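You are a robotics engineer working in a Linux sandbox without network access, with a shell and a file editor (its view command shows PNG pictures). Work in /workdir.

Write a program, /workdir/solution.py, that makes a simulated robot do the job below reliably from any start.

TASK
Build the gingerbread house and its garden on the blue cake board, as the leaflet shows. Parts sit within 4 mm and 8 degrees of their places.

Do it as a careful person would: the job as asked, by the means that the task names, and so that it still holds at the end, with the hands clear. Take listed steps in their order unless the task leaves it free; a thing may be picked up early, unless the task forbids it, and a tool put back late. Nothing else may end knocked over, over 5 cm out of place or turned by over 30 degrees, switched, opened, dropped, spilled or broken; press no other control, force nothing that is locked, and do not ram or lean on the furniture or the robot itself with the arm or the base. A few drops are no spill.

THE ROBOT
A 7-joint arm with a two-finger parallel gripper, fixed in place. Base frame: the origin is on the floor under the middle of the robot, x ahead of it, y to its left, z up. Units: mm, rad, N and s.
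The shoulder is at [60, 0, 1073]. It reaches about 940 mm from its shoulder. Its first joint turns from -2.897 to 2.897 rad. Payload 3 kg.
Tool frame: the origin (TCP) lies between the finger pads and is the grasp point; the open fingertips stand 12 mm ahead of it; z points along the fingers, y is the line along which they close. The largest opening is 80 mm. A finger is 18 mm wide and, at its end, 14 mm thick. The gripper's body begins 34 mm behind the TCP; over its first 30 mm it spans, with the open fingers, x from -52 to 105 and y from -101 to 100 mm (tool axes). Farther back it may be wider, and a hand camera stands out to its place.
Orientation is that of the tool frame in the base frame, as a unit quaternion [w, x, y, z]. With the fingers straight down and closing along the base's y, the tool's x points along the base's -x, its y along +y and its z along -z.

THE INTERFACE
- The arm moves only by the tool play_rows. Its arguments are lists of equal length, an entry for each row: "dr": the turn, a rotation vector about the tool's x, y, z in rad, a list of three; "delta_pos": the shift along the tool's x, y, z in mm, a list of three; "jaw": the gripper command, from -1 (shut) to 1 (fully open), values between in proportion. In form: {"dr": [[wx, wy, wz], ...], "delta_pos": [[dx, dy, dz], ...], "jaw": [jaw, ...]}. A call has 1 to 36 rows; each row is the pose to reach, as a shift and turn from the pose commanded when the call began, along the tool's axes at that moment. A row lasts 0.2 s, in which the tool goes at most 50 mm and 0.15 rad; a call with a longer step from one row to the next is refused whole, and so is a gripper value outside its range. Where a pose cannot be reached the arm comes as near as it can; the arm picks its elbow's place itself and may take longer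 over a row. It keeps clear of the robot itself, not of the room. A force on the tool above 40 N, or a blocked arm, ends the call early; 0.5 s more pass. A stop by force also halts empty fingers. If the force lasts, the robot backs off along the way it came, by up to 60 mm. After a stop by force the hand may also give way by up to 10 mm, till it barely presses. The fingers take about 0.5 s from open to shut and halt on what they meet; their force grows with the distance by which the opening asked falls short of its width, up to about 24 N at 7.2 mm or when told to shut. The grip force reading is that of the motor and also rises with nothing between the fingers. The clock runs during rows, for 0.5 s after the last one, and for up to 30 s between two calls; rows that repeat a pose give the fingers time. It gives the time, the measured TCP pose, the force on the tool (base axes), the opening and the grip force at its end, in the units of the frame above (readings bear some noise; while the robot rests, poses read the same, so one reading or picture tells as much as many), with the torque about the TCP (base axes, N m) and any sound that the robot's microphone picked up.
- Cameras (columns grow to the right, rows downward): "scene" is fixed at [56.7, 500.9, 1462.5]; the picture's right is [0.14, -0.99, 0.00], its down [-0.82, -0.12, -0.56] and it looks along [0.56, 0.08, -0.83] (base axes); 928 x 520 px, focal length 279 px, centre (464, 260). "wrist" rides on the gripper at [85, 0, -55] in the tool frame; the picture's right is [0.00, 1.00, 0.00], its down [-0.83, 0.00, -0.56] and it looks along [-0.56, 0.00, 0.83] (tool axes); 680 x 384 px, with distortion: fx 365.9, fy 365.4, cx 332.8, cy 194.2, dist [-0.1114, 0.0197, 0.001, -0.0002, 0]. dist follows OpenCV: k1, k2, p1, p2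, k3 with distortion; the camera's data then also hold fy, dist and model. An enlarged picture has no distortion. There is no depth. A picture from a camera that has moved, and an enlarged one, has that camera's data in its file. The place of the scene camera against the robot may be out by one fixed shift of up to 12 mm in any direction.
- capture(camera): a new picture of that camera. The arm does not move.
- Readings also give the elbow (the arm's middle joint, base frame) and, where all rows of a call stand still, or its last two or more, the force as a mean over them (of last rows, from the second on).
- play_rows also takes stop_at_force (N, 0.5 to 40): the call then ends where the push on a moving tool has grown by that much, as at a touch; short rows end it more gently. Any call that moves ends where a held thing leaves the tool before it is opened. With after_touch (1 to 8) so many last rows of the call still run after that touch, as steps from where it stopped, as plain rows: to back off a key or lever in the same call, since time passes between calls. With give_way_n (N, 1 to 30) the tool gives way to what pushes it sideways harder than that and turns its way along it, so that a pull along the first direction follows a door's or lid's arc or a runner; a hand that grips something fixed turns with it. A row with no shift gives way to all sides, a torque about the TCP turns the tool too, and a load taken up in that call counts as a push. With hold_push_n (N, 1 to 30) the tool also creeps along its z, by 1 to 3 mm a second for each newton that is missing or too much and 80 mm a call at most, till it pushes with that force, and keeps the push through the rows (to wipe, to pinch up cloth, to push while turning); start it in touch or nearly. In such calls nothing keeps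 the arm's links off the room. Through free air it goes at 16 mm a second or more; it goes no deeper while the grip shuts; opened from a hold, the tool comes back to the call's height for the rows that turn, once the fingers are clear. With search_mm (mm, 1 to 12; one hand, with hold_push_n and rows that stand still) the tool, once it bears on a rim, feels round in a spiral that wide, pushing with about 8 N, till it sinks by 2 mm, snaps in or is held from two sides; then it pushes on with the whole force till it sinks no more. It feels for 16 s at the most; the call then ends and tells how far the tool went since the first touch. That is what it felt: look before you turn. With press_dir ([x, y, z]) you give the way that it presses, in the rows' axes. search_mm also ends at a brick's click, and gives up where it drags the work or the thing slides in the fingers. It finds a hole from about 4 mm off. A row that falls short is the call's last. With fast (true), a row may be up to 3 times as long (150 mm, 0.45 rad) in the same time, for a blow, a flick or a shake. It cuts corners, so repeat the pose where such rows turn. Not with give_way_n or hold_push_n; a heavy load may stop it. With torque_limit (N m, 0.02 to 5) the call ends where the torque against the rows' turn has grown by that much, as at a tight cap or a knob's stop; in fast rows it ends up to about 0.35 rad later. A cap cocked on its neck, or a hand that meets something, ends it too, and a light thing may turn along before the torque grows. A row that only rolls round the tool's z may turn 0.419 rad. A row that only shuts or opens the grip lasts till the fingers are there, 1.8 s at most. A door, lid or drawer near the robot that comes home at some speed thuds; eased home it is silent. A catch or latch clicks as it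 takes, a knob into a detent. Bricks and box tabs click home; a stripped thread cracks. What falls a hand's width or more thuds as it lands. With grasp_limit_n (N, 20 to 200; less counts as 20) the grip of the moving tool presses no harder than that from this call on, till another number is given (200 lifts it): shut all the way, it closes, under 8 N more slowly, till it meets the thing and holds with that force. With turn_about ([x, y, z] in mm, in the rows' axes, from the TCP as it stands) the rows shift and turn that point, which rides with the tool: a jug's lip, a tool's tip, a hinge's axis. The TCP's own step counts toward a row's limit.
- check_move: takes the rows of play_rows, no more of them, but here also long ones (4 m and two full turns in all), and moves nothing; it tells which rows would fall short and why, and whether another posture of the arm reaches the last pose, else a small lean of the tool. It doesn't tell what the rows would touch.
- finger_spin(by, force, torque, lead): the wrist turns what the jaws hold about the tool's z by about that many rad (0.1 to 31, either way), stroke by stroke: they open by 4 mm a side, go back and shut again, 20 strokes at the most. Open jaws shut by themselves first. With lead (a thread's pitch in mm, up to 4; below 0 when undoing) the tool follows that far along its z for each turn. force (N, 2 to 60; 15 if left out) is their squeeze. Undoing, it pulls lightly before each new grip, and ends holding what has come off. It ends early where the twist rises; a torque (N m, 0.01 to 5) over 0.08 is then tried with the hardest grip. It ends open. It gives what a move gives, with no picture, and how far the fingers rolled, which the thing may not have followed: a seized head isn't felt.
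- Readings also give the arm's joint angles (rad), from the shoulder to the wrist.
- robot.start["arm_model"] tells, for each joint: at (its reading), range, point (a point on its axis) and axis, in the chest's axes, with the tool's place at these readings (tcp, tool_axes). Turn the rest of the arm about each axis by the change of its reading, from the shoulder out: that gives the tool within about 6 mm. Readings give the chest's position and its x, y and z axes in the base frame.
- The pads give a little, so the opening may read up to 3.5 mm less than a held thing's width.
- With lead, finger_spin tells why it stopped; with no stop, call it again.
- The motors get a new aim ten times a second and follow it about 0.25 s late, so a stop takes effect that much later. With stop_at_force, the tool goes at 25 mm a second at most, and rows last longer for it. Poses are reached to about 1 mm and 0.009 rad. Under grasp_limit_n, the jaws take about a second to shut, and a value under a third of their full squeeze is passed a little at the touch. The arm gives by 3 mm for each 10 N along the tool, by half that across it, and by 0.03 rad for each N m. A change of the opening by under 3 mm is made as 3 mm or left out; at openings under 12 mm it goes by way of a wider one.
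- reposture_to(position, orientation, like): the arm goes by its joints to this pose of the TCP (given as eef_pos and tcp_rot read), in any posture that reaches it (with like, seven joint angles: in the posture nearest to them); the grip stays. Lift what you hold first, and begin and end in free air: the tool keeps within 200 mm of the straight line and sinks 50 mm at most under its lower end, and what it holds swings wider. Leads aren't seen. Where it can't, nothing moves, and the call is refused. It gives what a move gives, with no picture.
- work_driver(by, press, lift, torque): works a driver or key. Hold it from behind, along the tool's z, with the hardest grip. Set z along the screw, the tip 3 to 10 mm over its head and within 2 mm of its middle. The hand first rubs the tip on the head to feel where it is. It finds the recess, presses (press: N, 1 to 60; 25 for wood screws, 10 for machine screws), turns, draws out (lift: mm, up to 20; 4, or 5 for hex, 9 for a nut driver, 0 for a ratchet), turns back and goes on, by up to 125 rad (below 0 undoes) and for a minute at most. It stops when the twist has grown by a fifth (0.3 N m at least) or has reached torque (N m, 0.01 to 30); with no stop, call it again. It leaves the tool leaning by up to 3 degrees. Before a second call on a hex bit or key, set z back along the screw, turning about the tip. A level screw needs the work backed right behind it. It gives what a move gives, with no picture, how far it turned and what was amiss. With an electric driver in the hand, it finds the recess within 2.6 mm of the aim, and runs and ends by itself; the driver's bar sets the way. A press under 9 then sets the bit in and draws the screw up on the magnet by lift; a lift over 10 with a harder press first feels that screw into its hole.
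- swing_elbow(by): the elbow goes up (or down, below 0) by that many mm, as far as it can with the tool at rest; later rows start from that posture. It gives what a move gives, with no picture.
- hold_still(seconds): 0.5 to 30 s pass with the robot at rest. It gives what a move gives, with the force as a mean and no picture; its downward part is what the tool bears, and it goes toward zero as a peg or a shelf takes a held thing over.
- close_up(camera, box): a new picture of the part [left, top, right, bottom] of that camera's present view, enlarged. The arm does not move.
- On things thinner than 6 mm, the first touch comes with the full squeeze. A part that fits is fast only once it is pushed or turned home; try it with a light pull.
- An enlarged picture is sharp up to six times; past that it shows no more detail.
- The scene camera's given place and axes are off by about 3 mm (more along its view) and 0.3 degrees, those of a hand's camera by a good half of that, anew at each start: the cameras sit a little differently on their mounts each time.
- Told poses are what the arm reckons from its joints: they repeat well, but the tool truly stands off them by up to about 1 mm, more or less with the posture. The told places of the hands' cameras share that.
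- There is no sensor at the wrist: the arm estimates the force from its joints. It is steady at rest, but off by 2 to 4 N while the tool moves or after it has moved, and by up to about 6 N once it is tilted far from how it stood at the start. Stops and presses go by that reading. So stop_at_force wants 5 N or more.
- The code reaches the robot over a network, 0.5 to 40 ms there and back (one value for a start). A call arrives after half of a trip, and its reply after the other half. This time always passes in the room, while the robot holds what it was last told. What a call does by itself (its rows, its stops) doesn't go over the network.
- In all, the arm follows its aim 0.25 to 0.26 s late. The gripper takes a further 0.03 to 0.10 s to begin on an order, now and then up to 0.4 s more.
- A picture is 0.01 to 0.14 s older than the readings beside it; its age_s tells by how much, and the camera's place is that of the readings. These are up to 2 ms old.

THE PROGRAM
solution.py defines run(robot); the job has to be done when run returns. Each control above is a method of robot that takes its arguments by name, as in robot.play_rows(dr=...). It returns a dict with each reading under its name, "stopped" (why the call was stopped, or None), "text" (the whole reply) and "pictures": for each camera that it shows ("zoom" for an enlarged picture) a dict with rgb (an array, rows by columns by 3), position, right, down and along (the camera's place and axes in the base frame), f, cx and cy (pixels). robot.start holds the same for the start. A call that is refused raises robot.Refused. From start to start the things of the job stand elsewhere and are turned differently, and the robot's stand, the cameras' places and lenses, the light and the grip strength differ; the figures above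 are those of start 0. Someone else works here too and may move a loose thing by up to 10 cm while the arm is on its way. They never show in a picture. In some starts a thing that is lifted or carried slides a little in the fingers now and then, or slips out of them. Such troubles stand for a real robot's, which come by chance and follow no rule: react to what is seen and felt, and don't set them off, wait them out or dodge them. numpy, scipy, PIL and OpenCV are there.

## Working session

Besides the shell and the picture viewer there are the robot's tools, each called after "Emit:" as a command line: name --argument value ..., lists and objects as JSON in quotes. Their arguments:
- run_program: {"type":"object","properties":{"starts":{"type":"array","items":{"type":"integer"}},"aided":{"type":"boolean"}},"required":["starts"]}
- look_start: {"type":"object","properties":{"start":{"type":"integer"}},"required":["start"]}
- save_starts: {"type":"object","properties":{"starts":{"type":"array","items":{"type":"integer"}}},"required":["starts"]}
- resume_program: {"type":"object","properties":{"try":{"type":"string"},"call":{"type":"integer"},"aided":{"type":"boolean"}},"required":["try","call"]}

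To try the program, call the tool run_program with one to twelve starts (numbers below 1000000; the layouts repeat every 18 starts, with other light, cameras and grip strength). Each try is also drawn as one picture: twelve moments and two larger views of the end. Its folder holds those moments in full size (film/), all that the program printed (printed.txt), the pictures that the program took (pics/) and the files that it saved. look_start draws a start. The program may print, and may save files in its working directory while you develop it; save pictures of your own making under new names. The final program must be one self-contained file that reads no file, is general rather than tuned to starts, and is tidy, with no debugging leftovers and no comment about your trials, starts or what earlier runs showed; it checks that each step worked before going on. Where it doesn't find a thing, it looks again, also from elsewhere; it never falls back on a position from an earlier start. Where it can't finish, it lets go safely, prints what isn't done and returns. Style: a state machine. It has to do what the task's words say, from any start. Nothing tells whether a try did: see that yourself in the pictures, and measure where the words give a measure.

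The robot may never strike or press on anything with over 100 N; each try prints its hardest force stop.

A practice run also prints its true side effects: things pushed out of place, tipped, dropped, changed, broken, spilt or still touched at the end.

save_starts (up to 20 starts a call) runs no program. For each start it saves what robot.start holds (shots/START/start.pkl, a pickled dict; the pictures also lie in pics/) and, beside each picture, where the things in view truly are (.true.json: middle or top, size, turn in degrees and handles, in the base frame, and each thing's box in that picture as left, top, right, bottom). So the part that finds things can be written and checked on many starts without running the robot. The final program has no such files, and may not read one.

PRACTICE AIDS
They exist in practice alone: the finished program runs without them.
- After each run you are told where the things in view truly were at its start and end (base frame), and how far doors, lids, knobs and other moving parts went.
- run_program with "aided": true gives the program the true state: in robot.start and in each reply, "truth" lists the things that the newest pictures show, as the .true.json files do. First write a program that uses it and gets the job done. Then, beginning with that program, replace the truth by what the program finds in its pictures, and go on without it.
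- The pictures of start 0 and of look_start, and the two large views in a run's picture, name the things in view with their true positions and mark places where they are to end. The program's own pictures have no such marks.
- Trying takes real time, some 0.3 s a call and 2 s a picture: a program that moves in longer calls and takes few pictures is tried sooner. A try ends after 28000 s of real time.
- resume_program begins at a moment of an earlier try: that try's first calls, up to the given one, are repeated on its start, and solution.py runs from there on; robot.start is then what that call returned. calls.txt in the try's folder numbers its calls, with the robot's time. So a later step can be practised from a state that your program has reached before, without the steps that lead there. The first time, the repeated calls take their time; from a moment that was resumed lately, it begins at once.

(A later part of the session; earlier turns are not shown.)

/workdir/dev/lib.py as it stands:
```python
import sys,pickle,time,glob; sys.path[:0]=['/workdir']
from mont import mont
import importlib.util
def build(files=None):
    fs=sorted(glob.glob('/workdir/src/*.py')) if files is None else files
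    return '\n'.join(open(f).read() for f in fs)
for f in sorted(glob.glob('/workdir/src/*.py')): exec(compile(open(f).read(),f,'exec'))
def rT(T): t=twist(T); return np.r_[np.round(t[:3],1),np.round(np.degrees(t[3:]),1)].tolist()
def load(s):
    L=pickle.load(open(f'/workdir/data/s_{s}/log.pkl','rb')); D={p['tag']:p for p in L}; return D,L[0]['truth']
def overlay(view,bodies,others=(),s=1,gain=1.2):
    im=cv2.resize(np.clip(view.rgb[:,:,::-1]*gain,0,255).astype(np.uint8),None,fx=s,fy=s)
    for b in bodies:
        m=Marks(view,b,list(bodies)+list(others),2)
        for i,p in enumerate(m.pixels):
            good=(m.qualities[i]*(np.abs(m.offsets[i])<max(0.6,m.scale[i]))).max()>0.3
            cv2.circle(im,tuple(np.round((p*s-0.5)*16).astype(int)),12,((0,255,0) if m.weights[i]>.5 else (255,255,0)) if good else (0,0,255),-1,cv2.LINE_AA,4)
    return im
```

```bash
cd /workdir; cat src/g_job.py
```

```text
# ------------------------------------------------------------------------------ the job

HOVER = 70.0        # over a grip, for the look before and after
MOST_TRIES = 10     # for each seat
MOST_SEARCHES = 5   # for a part that cannot be found or taken
SWAYS = (0, 0.5, -0.5, 0.25, -0.25, 0)      # each of them looks from other sides
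# Where a part that catches is tried next: along the camera's view, in which it is seen least well, and across.
NUDGES = [(0, 0), (0, 0), (-1.4, 0), (1.4, 0), (0, 1), (0, -1), (-2.6, 0), (2.6, 0),
          (-1.2, 1.4), (1.2, -1.4), (-1.2, -1.4), (1.2, 1.4)]


class Job:
    """The state machine: each state is a method that returns the next one."""

    def __init__(self, robot):
        self.arm, self.table = Arm(robot), Table()
        self.steps = leaflet_steps(self.table.board)
        self.part, self.plan = None, None
        self.views = []         # pictures that the next state goes on with
        self.guesses = []       # where a part that went missing may be
        self.way_out = []       # the shifts that lift the part
        self.gates = []         # those that the part in the hand has still to pass
        self.attempts = 0       # at the first of them
        self.board_searches = 0

    def run(self):
        state = self.find_board
        try:
            while state:
                state = state()
        except self.arm.robot.Refused as refusal:
            print(f'The robot refused a call: {refusal}')
            if self.load:
                self.set_down()
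            self.finish()

    # -- helpers

    @property
    def seats(self):
        return [seat for step in self.steps for seat in step]

    @property
    def open_seats(self):
        """The free seats of the first step that is not done."""
        return next(filter(None, ([seat for seat in step if not seat.part] for step in self.steps)), [])

    @property
    def load(self):
        return next(iter(self.table.riders(self.arm.hand)), None)

    def follow_route(self, goal):
        path = route(self.arm.hand, self.load, goal, self.table.bodies)
        if not (path and self.arm.reaches(*path) and self.arm.move(*path)):
            return False
        self.arm.raise_elbow()
        return True

    def travel(self, goal):
        """Goes to a pose round everything that is known; tells whether it arrived.

        Where the joints do not allow that, it goes by way of an easy pose."""
        if self.follow_route(goal):
            return True
        if self.load and not self.arm.holding:
            return False
        stop = easy_pose(bearing(self.arm.T[:3, 3]))
        if not self.arm.reaches(stop):
            return self.unwind(stop) and self.follow_route(goal)
        return self.arm.reaches(stop, goal) and self.follow_route(stop) and self.follow_route(goal)

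    def unwind(self, goal):
        """Frees a wrist that has flipped over: up into free air, and from there by the joints."""
        stops = [raised(self.arm.T, height, pull) for height in (1020, 980, 940) for pull in (0, 80, 160)]
        return any(map(self.follow_route, stops)) and self.arm.reposture(goal)

    def view_of(self, target, swing=0.0, pitch=0.35, distance=440):
        """A picture of a point in a list, if need be from nearer the robot; it is empty if the arm cannot get there."""
        for ease in (0, 0.25, 0.5):
            if self.travel(looking_at(target, bearing(target) + swing * (1 - ease), pitch + ease, distance)):
                return [self.arm.look()]
        return []

    def look_at(self, body, margin=8):
        """The whole view from where the hand is, and an enlarged one of a body."""
        whole = self.arm.look()
        return [whole, *self.arm.look_closer(body, whole, margin)]

    def first_workable(self, candidates):
        for plan in itertools.islice(candidates, 60):
            fetch = [] if self.load else [plan.pick(HOVER), plan.pick(), plan.pick(HOVER)]
            if self.arm.reaches(easy_pose(bearing(plan.part.centre)), *fetch, plan.place(HOVER), plan.place()):
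                return plan
        return None

    def detours(self, part, places, seats):
        """Plans that bring a part to a place where it can be taken anew, with a grip that suits one of the seats."""
        @functools.cache
        def useful(place):
            onward = plans([Part(part.name, place.T)], seats, self.table.others(part))
            return not place.has(part) and self.first_workable(onward)
        return plans([part], places, self.table.bodies, useful=useful)

    def ways(self, parts, seats):
        """Series of plans that bring one of the parts nearer to one of the seats, the most direct first."""
        table = self.table
        yield plans(parts, seats, table.bodies)
        for part in parts:
            parking = table.parking(part)
            if part.fallen:
                yield plans([part], parking, table.bodies)
                yield self.detours(part, table.beds(part, 1), parking)
            else:
                yield self.detours(part, parking, seats)
        for other in table.riders(None):
            if other not in parts and clearance(other, parts, 30) < 30:
                away = [spot for spot in table.parking(other) if clearance(Body(other.shape, spot.T), parts, 50) == 50]
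                yield plans([other], away, table.bodies)

    # -- states that find things

    def find_board(self):
        arm, table = self.arm, self.table
        self.board_searches += 1
        table.locate(table.board, [arm.look('scene')], SHOULDER, 1200)
        arm.move(shifted(arm.T, Z * max(1100 - arm.T[2, 3], 0)))
        guesses = [table.board.centre] * table.board.found
        guesses += [around_shoulder(angle, 580) for angle in bearing(arm.T[:3, 3]) + np.arange(0, -3, -0.6)]
        for guess in guesses:
            self.views = self.view_of(guess)
            if self.views and table.locate(table.board, self.views, guess, 600):
                arm.gains = arm.gains * white_balance(table.board, self.views)
                self.views[0].adjust(arm.correction, arm.gains)
                return self.find_leaflet
        return self.finish

    def find_leaflet(self):
        table, middle = self.table, self.table.board.centre
        behind = around_shoulder(bearing(middle), radius(middle) + 220) + Z * 130
        for swing in (0, 0.4, -0.4):
            if table.locate(table.leaflet, self.views + self.view_of(behind, swing, 1.0, 480), middle, 450):
                break
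        return self.calibrate_camera

    def calibrate_camera(self):
        arm, table = self.arm, self.table
        close = [view for swing, pitch in ((1.1, 0.6), (0, 0.1), (-1.1, 0.6))
                 for view in self.view_of(table.board.centre, swing, pitch, 260)]
        if fit(table.board, self.views + close, table.bodies, FLAT, 10) < 0.6 * SEEN:
            return self.find_board if self.board_searches < 3 else self.finish
        arm.correction = calibrate(table.board, self.views + close, table.bodies)
        return self.survey

    def survey(self):
        """Looks to both sides of the board for whatever has not been found."""
        table, middle = self.table, self.table.board.centre
        for swing, farther in ((0.6, 0), (0.9, 0), (0.4, 150), (0.3, -150)):
            missing = [body for body in (table.rack, *table.riders(None), table.tray) if not body.found]
            if not missing:
                break
            for side in (-1, 1):
                self.views += self.view_of(around_shoulder(bearing(middle) + side * swing, radius(middle) + farther))
            for body in missing:
                table.locate(body, self.views, middle, 600)
        table.map_cloth(self.views)
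        return self.choose

    def scan(self):
        """Looks over the whole table for a part that is missing."""
        table, part, middle = self.table, self.part, self.table.board.centre
        for swings, farther in (((0.6, 0, -0.6), 0), ((-0.9, -0.3, 0.3, 0.9), -120), ((0.45, -0.45), 120)):
            views = [view for swing in swings
                     for view in self.view_of(around_shoulder(bearing(middle) + swing, radius(middle) + farther),
                                              2 * SWAYS[part.searches - 1])]
            if table.identify(part, views, [seat.T for seat in table.slots(part)], middle, 600):
                return self.examine
        return self.choose

    def seek(self):
        """Looks from three sides for a part that is not where it was taken to be."""
        table, part = self.table, self.part
        middle = np.r_[part.centre[:2], RACK_TOP + 20]
        anew = SWAYS[part.searches]
        views = [view for swing in (0, 1.1, -1.1) for view in self.view_of(middle, swing + anew, 0.5 - anew / 3, 330)]
        for body in (table.board, table.rack, table.tray):
            if np.linalg.norm(body.centre - middle) < 220 and not table.follow(body, views, 6):
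                table.locate(body, views, body.centre, 350)
        if table.identify(part, views, [part.T, *self.guesses], middle, 220):
            return self.examine
        self.guesses = []
        return self.choose

    def examine(self):
        """Looks closely at how the part that was sought stands or lies."""
        table, part = self.table, self.part
        middle, views = part.centre, []
        for swing in np.array([-0.9, 0.9]) + SWAYS[part.searches]:
            for whole in self.view_of(middle, swing, 0.65, 260):
                views += self.arm.look_closer(part, whole, 20) or [whole]
        guesses = [part.T, *(T for T in self.guesses if gap(T, part.T)[0] < 40)]
        if views:
            table.identify(part, views, guesses, middle, part.shape.radius + 30)
        for seat in self.open_seats:
            if seat.has(part):
                seat.part = part
        self.guesses = []
        return self.choose

    # -- states that fetch a part

    def choose(self):
        table, seats = self.table, [seat for seat in self.open_seats if seat.tries < MOST_TRIES]
        if not seats:
            return self.finish
        used = [seat.part for seat in self.seats]
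        parts = [part for part in table.parts if part not in used and part.name in [seat.name for seat in seats]]
        doubtful = min(parts, key=lambda part: (part.found, part.searches, part.T[2, 2]))
        # A part that is missing may lie in the way of the others, so it is looked for first.
        ready = [part for part in parts if part.found and (doubtful.found or doubtful.searches) and table.way_out(part)]
        plan = next(filter(None, map(self.first_workable, self.ways(ready, seats))), None)
        if plan:
            self.part, self.plan = plan.part, plan
            plan.part.picks.append(plan.pick())
            (plan.seat if plan.seat in seats else seats[0]).tries += 1
            return self.approach
        if doubtful.searches == MOST_SEARCHES:
            return self.finish
        self.part = doubtful
        doubtful.searches += 1
        return self.seek if doubtful.found else self.scan

    def approach(self):
        arm, table, plan, part = self.arm, self.table, self.plan, self.plan.part
        if part.kind.brittle:
            arm.trim_jaws(plan.grip.width)
        arm.jaws(plan.pick_opening)
        if not self.travel(plan.pick(HOVER)):
            return self.choose
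        expected, self.views = part.T, self.look_at(part)
        if part.carrier:
            table.follow(part.carrier, self.views, 6)
            seen = table.refit(part, self.views, SNUG, 3)
        else:
            seen = table.refit_loose(part, self.views)
        if not seen:
            return self.seek
        self.way_out = table.way_out(part)
        return self.grasp if self.way_out and gap(part.T, expected)[0] < 8 else self.choose

    def grasp(self):
        arm, table, plan, part = self.arm, self.table, self.plan, self.plan.part
        height = plan.depth + 8
        arm.move(plan.pick(height))
        views = self.look_at(part)
        if not table.refit(part, views, np.multiply(SNUG, 0.6), 2.5):
            return self.seek
        if not part.carrier:
            table.refit_loose(part, self.views + views)
        arm.settle(plan.pick(height))
        if arm.creep(-part.rise * height, 3):
            arm.settle(plan.pick())
        if gap(arm.T, plan.pick())[0] < 3:      # the fingertips may just touch what a part lies on
            if part.kind.brittle:
                arm.pinch(plan.grip.width)
            else:
                width = arm.feel(plan.grip.width) if part.kind.capped else plan.grip.width
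                arm.jaws(width + 3)
                arm.jaws(width - part.kind.squeeze)
            if arm.holding and arm.width < plan.grip.width + 2.4:
                self.guesses, part.searches = [part.T], 0
                # The pads centre and square the part; its other errors stay.
                error = twist(inverse(plan.pick()) @ arm.T) * [1, 0, 1, 0, 1, 0]
                part.put(arm.T @ inverse(plan.grip.pose @ pose(error[:3], error[3:])), arm.hand)
                return self.lift
            arm.jaws(plan.pick_opening)
        arm.creep(part.rise * height, 4, 8)
        return self.seek

    def lift(self):
        for shift in self.way_out:
            self.arm.creep(shift, 3 if shift is self.way_out[0] else 5, 10)
            if not self.arm.holding:
                return self.lost
        return self.carry

    def lost(self):
        """The part has slipped out of the fingers."""
        arm, plan, part = self.arm, self.plan, self.plan.part
        self.guesses.append(plan.seated)
        fallen = shifted(part.T, Z * (RACK_TOP - part.T[2, 3]))
        part.put(min(fallen, *self.guesses, key=lambda T: gap(T, fallen)[0] + 30 * (T is fallen)), None)
        arm.jaws(plan.pick_opening)
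        arm.creep(Z * 50, 5, 10)
        return self.seek

    # -- states that set a part in

    def target(self, height, aside=0.0, swivel=0.0):
        """The tool's pose that holds the part at a height over its seat."""
        return self.plan.over(height) @ pose(Y * aside, Z * swivel) @ inverse(self.load.local)

    def height(self):
        """How high the part in the hand is over its seat."""
        way = self.plan.way
        return (self.load.T - self.plan.over())[:3, 3] @ way / (way @ way)

    def go_to_height(self, height):
        """Tells whether the part in the hand got there without a touch."""
        return abs(height - self.height()) < 1 or self.arm.creep(self.plan.way * (height - self.height()), 4, 9)

    def go_to_gate(self):
        """Brings the part to just over the next gate; one that touches sooner hangs lower than it was taken to."""
        top, first = self.gates[0].top, self.gates[0] is self.plan.seat.gates[0]
        if not self.go_to_height(top + 3) and first and top + 3 < self.height() < top + 15:
            self.load.T = shifted(self.load.T, Z * (top + 0.5 - self.height()))
            self.go_to_height(top + 3)

    def lookout(self):
        """The height from which the part in the hand and its seat are first looked at."""
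        heights = self.plan.seat.gates[0].top + np.arange(25, 101, 15)
        return next((height for height in heights if self.plan.hidden(height, self.table.bodies) < 0.25), heights[0])

    def easiest(self, *poses):
        """Of poses of the tool, the one that suits the arm best and leaves the hand the most room."""
        obstacles = self.table.others(self.load)
        return min(poses, key=lambda T: strain(T) - clearance(Body(self.arm.hand.shape, T), obstacles, 10))

    def entry(self, height, nudge):
        """The target for the next gate, turned as that asks, the way that is nearest."""
        poses = [self.target(height, swivel=side * self.gates[0].swivel) for side in (-1, 1)]
        nearest = min(poses, key=lambda T: gap(T, self.arm.T)[1])
        return shifted(nearest, apply(turned(Z, heading(-nearest[:3, 0])), (*nudge, 0)))

    def watch(self):
        """Refits the part in the hand and its seat to fresh pictures; tells whether the seat's base was seen."""
        arm, table, part, seat = self.arm, self.table, self.load, self.plan.seat
        views = self.look_at(part, 14)
        table.refit_held(part, self.plan.grip.squash, views, arm.T @ PADS, self.attempts > 0)
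        seen = seat.base is TABLE or table.follow(seat.base, views[:1])
        if seat.mate:
            table.refit(seat.mate.part, views, (0.3, 0.5, 0.1, 0.003, 0.002, 0.005), 2.5)
        return seen

    def sound(self):
        """Sets the part down on its socket's rim, to square it and to feel how far it hangs from the fingers."""
        rim, part = self.gates[0].top, self.load
        self.go_to_height(rim + 16)
        self.arm.settle(self.easiest(self.target(rim + 16, 5), self.target(rim + 16, -5)))
        if not self.arm.creep(self.plan.way * -20, 1.5, 7):
            part.T = shifted(part.T, Z * (rim + 0.5 - self.height()))
        self.go_to_height(rim + 5)

    def carry(self):
        table, seat = self.table, self.plan.seat
        self.gates, self.attempts = list(seat.gates), 0
        for looked_again in (False, True):
            height, swivel = self.lookout(), self.gates[0].swivel
            arrived = self.travel(self.easiest(self.target(height, swivel=swivel), self.target(height, swivel=-swivel)))
            if not self.arm.holding:
                return self.lost
            if not arrived:
                return self.put_back
            if self.watch() or looked_again:
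                break
            views = self.view_of(seat.base.centre) + self.view_of(seat.base.centre, 0.8)
            if not (table.follow(seat.base, views, 8) or table.locate(seat.base, views, seat.base.centre, 350)):
                return self.put_back
        return self.insert

    def insert(self):
        arm, plan, gate = self.arm, self.plan, self.gates[0]
        self.go_to_gate()
        self.watch()
        self.go_to_gate()
        arm.settle(self.entry(gate.top + 3, NUDGES[self.attempts]), self.load.local[:3, 3])
        goal = gate.passed - 2.5 if self.gates[1:] else 0 if plan.part.kind.drop else -2
        arm.creep(plan.way * (goal - self.height()), 1.5, 9)
        if not arm.holding:
            return self.lost
        self.watch()
        if self.height() > gate.passed:
            return self.back_off
        self.gates, self.attempts = self.gates[1:], 0
        if not self.gates:
            return self.release
        arm.settle(self.target(self.height()))
        return self.insert

    def back_off(self):
        """The part has stopped short: it has caught on something, or hangs lower than it was taken to."""
        seat = self.plan.seat
        self.attempts += 1
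        if self.attempts == len(NUDGES):
            self.go_to_height(seat.gates[0].top + 15)
            return self.put_back
        if seat.rim and not self.gates[1:] and self.attempts % 4 == 1 and not self.load.kind.brittle:
            self.sound()
        if self.gates[0] is seat.gates[0]:
            self.go_to_height(self.lookout())
            self.watch()
        return self.insert if self.arm.holding else self.lost

    def put_back(self):
        """Finds a place to park the part in the hand."""
        table, plan = self.table, self.plan
        if not self.arm.holding:
            return self.lost
        if plan.seat not in self.seats:
            return self.set_down
        # A round part stands by itself, and need not be fitted into anything.
        places = table.beds(plan.part, 0) if plan.part.kind.symmetry > 2 else table.parking(plan.part)
        parking = self.first_workable(plans([plan.part], places, table.bodies, plan.grip))
        if not parking:
            return self.set_down
        self.plan = parking
        return self.carry

    def set_down(self):
        """Lowers the part until it rests on whatever is under it, and lets go."""
        arm, plan, part = self.arm, self.plan, self.plan.part
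        arm.creep(Z * (TABLE_TOP - 3 - apply(part.T, part.shape.corners)[:, 2].min()), 4, 7)
        arm.jaws(plan.grip.width + 9)
        part.put(part.T, None)
        arm.creep(Z * (plan.depth + 12), 4, 8)
        return self.seek

    def release(self):
        arm, plan = self.arm, self.plan
        arm.jaws(plan.place_opening)
        plan.part.put(plan.seated, None if plan.seat.base is TABLE else plan.seat.base)
        self.guesses = []
        arm.creep(plan.way * (plan.depth + 12), 4, 8)
        return self.check

    def check(self):
        """Looks from two sides whether the part sits in its place now that it is let go."""
        arm, table, plan, part = self.arm, self.table, self.plan, self.plan.part
        views = []
        for _ in range(2):
            if any(map(self.travel, viewpoints(part, arm.T, table.bodies, views))):
                views += self.look_at(part)
        if part.carrier:
            table.follow(part.carrier, views)
        if not table.confirm(part, views, plan.seated):
            part.put(plan.seated, None)
        elif plan.seat.has(part):
            plan.seat.part = part
            return self.choose
        self.guesses = [plan.seated]
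        return self.seek

    def finish(self):
        self.travel(easy_pose(bearing(self.arm.T[:3, 3])))
        undone = [seat.name for seat in self.seats if not seat.part]
        print('Not done: ' + ', '.join(undone) if undone else 'The house and its garden are built.')


def run(robot):
    Job(robot).run()
```

```bash
cd /workdir; cat dev/wrap.py; cat dev/tr.sh; cat dev/rep.py | head -80; cat dev/mk.py
```

```text
# ======================= development wrapper =======================
import pickle as _pk, time as _time, traceback as _tb, base64 as _b64
_LOG, _CUR = [], {'call': 0, 'state': '', 'truth': None, 'job': None, 'time': 0}
def _r(T): t = twist(T); return '[%.1f %.1f %.1f|%.1f %.1f %.1f]' % (*t[:3], *np.degrees(t[3:]))
def _name(b):
    t = _CUR['job'].table
    return getattr(b, 'name', None) or {id(t.board): 'board', id(t.rack): 'rack', id(t.tray): 'tray', id(t.leaflet): 'leaflet'}.get(id(b), '?')
def _say(*a):
    _LOG.append(('say', ' '.join(str(x) for x in a)))
class _Proxy:
    def __init__(self, robot): self.r, self.start, self.Refused = robot, robot.start, robot.Refused
    def __getattr__(self, name):
        def call(**k):
            _CUR['call'] += 1; t = _time.time()
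            try: rep = getattr(self.r, name)(**k)
            except self.r.Refused as e:
                _say('   REFUSED', name, str(e)[:200]); raise
            if rep.get('truth'): _CUR['truth'] = rep['truth']
            _CUR['time'] = rep.get('time_s', _CUR['time'])
            _LOG.append(('call', _CUR['call'], name, k, {a: b for a, b in rep.items() if a != 'pictures'}, _time.time() - t))
            if name == 'check_move':
                if 'would fall short' in rep: _say('   short', str(rep['would fall short'])[:160])
            elif name != 'close_up':
                _say('   #%d %s n%d d%s f%s w%.1f g%.0f %s' % (_CUR['call'], name[:4], len(k.get('jaw', [])), np.round(k.get('delta_pos', [[0]])[-1], 1).tolist(), rep['force'], rep['width'], rep['grasp_force'], (rep['stopped'] or '')[:90] + str(rep.get('heard', '') or '')))
            return rep
        return call
def _snap(job):
    B = job.table.bodies; idx = {id(b): i for i, b in enumerate(B)}; idx[id(job.arm.hand)] = -1
    return [(b.local.copy(), idx[id(b.carrier)] if b.carrier else None, b.T.copy()) for b in B]
_look, _fit, _locate = Arm.look, fit, Table.locate
def _look2(self, camera='wrist', box=None):
    v = _look(self, camera, box); v.id = _CUR['call']
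    _LOG.append(('view', v.id, v.T.copy(), v.focal, v.middle, self.T.copy(), self.width, self.gains, _CUR['state'], _snap(_CUR['job']), _CUR['truth']))
    return v
Arm.look = _look2
def _truth_err(b):
    c = b.centre; best = min(_CUR['truth'] or [], key=lambda t: np.linalg.norm(c - t['centre']), default=None)
    if best is None or np.linalg.norm(c - best['centre']) > 12: return ''
    return ' err%s %.0f t%s' % (np.round(c - best['centre'], 1).tolist(), np.degrees(wrapped(2 * (heading(b.T[:3, 0]) - rad(best['yaw']))) / 2), best['tilt'])
def fit(body, views, others, spread, reach, riders=(), frame=None):
    before = body.T; s = _fit(body, views, others, spread, reach, riders, frame)
    if not _CUR.get('quiet'):
        F = before if frame is None else frame
        _say('  fit %s %s %.2f %s%s' % (_name(body), [v.id for v in views], s, _r(inverse(F) @ body.T @ inverse(before) @ F), _truth_err(body)))
        _LOG.append(('fit', _name(body), _CUR['job'].table.bodies.index(body), [v.id for v in views], s, before, np.array(spread), reach, frame, _snap(_CUR['job'])))
    _CUR['best'] = max(_CUR.get('best', 0), s); _CUR.setdefault('all', []).append(s)
    return s
def _locate2(self, body, *a, **k):
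    _CUR['quiet'], _CUR['best'] = True, 0; ok = _locate(self, body, *a, **k); _CUR['quiet'] = False
    _say('  locate', _name(body), [v.id for v in a[0]], ok, '%.2f' % _CUR['best'], _r(body.T), _truth_err(body)); return ok
Table.locate = _locate2
_refit_held = Table.refit_held
def _rh(self, part, squash, views, pads, caught):
    before = part.T; _CUR['quiet'], _CUR['best'], _CUR['all'] = True, 0, []; r = _refit_held(self, part, squash, views, pads, caught); _CUR['quiet'] = False
    _say('  held', part.name, [v.id for v in views], 'as %.2f best %.2f' % (_CUR['all'][0], _CUR['best']), 'MOVED ' + _r(inverse(pads) @ part.T @ inverse(before) @ pads) if gap(before, part.T)[0] > 0.01 else '', _truth_err(part)); return r
Table.refit_held = _rh
def _id2(self, _identify, part, views, *a):
    _CUR['quiet'], _CUR['best'], _CUR['all'] = True, 0, []; ok = _identify(self, part, views, *a); _CUR['quiet'] = False
    seat = _CUR['job'].plan.seated if _CUR['job'].plan else NOWHERE
    _say('  ident', part.name, [v.id for v in views], ok, np.round(_CUR['all'][:3] + [_CUR['best']], 2).tolist(), _r(inverse(seat) @ part.T) if gap(seat, part.T)[0] < 20 else 'at' + _r(part.T), _truth_err(part))
    _LOG.append(('fit', part.name, self.bodies.index(part), [v.id for v in views], _CUR['best'], part.T, None, 0, None, _snap(_CUR['job']))); return ok
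Table.identify = lambda self, *a, f=Table.identify: _id2(self, f, *a)
Table.confirm = lambda self, *a, f=Table.confirm: _id2(self, f, *a)
def _state(job):
    P = job.table.parts; S = [s for st in job.steps for s in st]; plan = job.plan
    d = dict(snap=_snap(job), seats=[(P.index(s.part) if s.part else None, s.tries) for s in S], corr=job.arm.correction, cloth=job.table.cloth.astype(np.int16) if len(_LOG) and _CUR['state'] in ('choose', 'seek') else None, gains=job.arm.gains, opening=job.arm.opening, plan=None)
    if plan: d['plan'] = {**vars(plan), 'part': P.index(plan.part), 'seat': S.index(plan.seat) if plan.seat in S else 0, 'grip': vars(plan.grip)}
    return _pk.loads(_pk.dumps(d))
def _restore(job, d):
    B, P, S = job.table.bodies, job.table.parts, [s for st in job.steps for s in st]
    for b, (local, c, _) in zip(B, d['snap']): b.carrier, b.local = (None if c is None else job.arm.hand if c < 0 else B[c]), local
    for s, (p, n) in zip(S, d['seats']): s.part, s.tries = (None if p is None else P[p]), n
    job.arm.correction, job.arm.gains, job.arm.opening = d['corr'], d['gains'], d['opening']
    job.table.cloth = d['cloth'].astype(float) if d.get('cloth') is not None else job.table.cloth; job.part = P[d['plan']['part']] if d['plan'] else None
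    job.gates = list(S[d['plan']['seat']].gates) if d['plan'] else []
    if d['plan']: p = d['plan']; p.pop('drop', 0); job.plan = Plan(**{**p, 'part': P[p['part']], 'seat': S[p['seat']], 'grip': Grip(**p['grip'])})
def run(robot):
    job = _CUR['job'] = Job(_Proxy(robot)); state = job.find_board; t0 = _time.time(); _CUR['truth'] = robot.start.get('truth')
    if _RESUME:
        name, _CUR['call'], d = _pk.loads(_b64.b64decode(_RESUME)); _restore(job, d); state = getattr(job, name)
    try:
        while state:
            n = _CUR['state'] = state.__name__; p = job.plan
            extra = ''
            if n == 'approach': extra = '%s grip %s%s open %.0f/%.0f try %d' % (p.part.name, _r(p.grip.pose @ inverse(pointing(0))), ' LEAN%.0f' % np.degrees(twist(p.grip.tipped)[3]) if p.grip.span > p.grip.width else '', p.pick_opening, p.place_opening, p.seat.tries)
            if n in ('release', 'check'): extra = p.part.name + ' off ' + _r(inverse(p.seated) @ p.part.T)
            _say('%s @%d t%.0f real%.0f %s' % (n.upper(), _CUR['call'], _CUR['time'], _time.time() - t0, extra))
            _LOG.append(('state', n, _CUR['call'], _state(job)))
            if n == 'choose' and sum(bool(s.part) for st in job.steps for s in st) >= _STOP: break
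            state = state()
    except Exception:
        print(_tb.format_exc()[-900:]); _say(_tb.format_exc())
    finally:
        _LOG.append(('state', 'end', _CUR['call'], _state(job)))
        _pk.dump(_LOG, open('log.pkl', 'wb')); open('trace.txt', 'w').write('\n'.join(e[1] for e in _LOG if e[0] == 'say') + '\n')
        print('real %.0f s, sim %.0f s, calls %d' % (_time.time() - t0, _CUR['time'], _CUR['call']))
#!/bin/bash
# tr.sh RUN FROM TO : trace without settle rows
awk -v a=$2 -v b=$3 '{ if (match($0,/[@#][0-9]+/)) c=substr($0,RSTART+1,RLENGTH-1)+0; if (c>=a && c<=b) print }' /workdir/runs/$1*/trace.txt | grep -v -E "play n[12] .* g[0-9]+ $" | sed -e 's/: the force on the tool changed.*//' -e 's/, /,/g' -e 's/-0\.0/0/g' -e 's/\b0\.0/0/g'| cut -c1-140
from lib import *
import json,os
from PIL import Image
class Run:
    def __init__(s,run):
        s.dir=glob.glob(f'/workdir/runs/{run}*')[0] if not os.path.isdir(run) else run
        s.L=pickle.load(open(s.dir+'/log.pkl','rb')); s.V={e[1]:e for e in s.L if e[0]=='view'}; s.C={e[1]:e for e in s.L if e[0]=='call'}
        s.F=[e for e in s.L if e[0]=='fit']; s.S=[e for e in s.L if e[0]=='state']
        s.files=dict(zip(sorted(s.V),sorted(glob.glob(s.dir+'/pics/*_zoom.png'),key=lambda f:int(os.path.basename(f).split('_')[0]))[-len(s.V):]))
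    def view(s,i):
        e=s.V[i]; f=s.files[i]; p=json.load(open(f[:-3]+'json')); p['rgb']=np.array(Image.open(f).convert('RGB'))
        v=View(p,Body(hand_shape(round(e[6])),e[5]),gains=e[7]); v.T=e[2]; v.id=i; return v
    def table(s,snap,hand=None):
        t=Table(); B=t.bodies
        for b,(local,c,T) in zip(B,snap):
            if c is None or c<0: b.carrier,b.local=None,T
            else: b.carrier,b.local=B[c],local
        return t
    def after(s,i):
        f=[e for e in s.F if max(e[3])==i or i in e[3][-2:]]
        return s.table(f[-1][9] if f else s.V[i][9])
if __name__=='__main__':
    # rep.py RUN cols scale ids... (prefix r = raw)
    r=Run(sys.argv[1]); ims=[]
    for a in sys.argv[4:]:
        i=int(a.lstrip('r')); v=r.view(i); t=r.after(i)
        im=np.clip(v.rgb[:,:,::-1]*1.2,0,255).astype(np.uint8) if a[0]=='r' else overlay(v,[b for b in t.bodies[1:] if b.found],[TABLE])
        cv2.putText(im,str(i),(5,18),0,0.55,(0,255,255),1); ims.append(im)
    mont(ims,'/workdir/m.png',int(sys.argv[2]),float(sys.argv[3]))
"""mk.py final | dev [stop=N] [resume=RUN:CALL]"""
import sys,glob,pickle,base64
src='\n'.join(open(f).read() for f in sorted(glob.glob('/workdir/src/*.py')))
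opt=dict(a.split('=') for a in sys.argv[2:])
if sys.argv[1]=='dev':
    res=''
    if 'resume' in opt:
        run,call=opt['resume'].split(':'); L=pickle.load(open(glob.glob(f'/workdir/runs/{run}*/log.pkl')[0],'rb'))
        ev=[e for e in L if e[0]=='state' and e[2]==int(call)]; e=ev[int(opt.get('k',0))]
        res=base64.b64encode(pickle.dumps((opt.get('state',e[1]),e[2],e[3]))).decode(); print('resume at',e[1])
    src+=open('/workdir/dev/wrap.py').read()+f'\n_STOP={opt.get("stop",99)}\n_RESUME={res!r}\n'
    if 'extra' in opt: src+=open(opt['extra']).read()
open('/workdir/solution.py','w').write(src); compile(src,'s','exec'); print(len(src.splitlines()),'lines')
```

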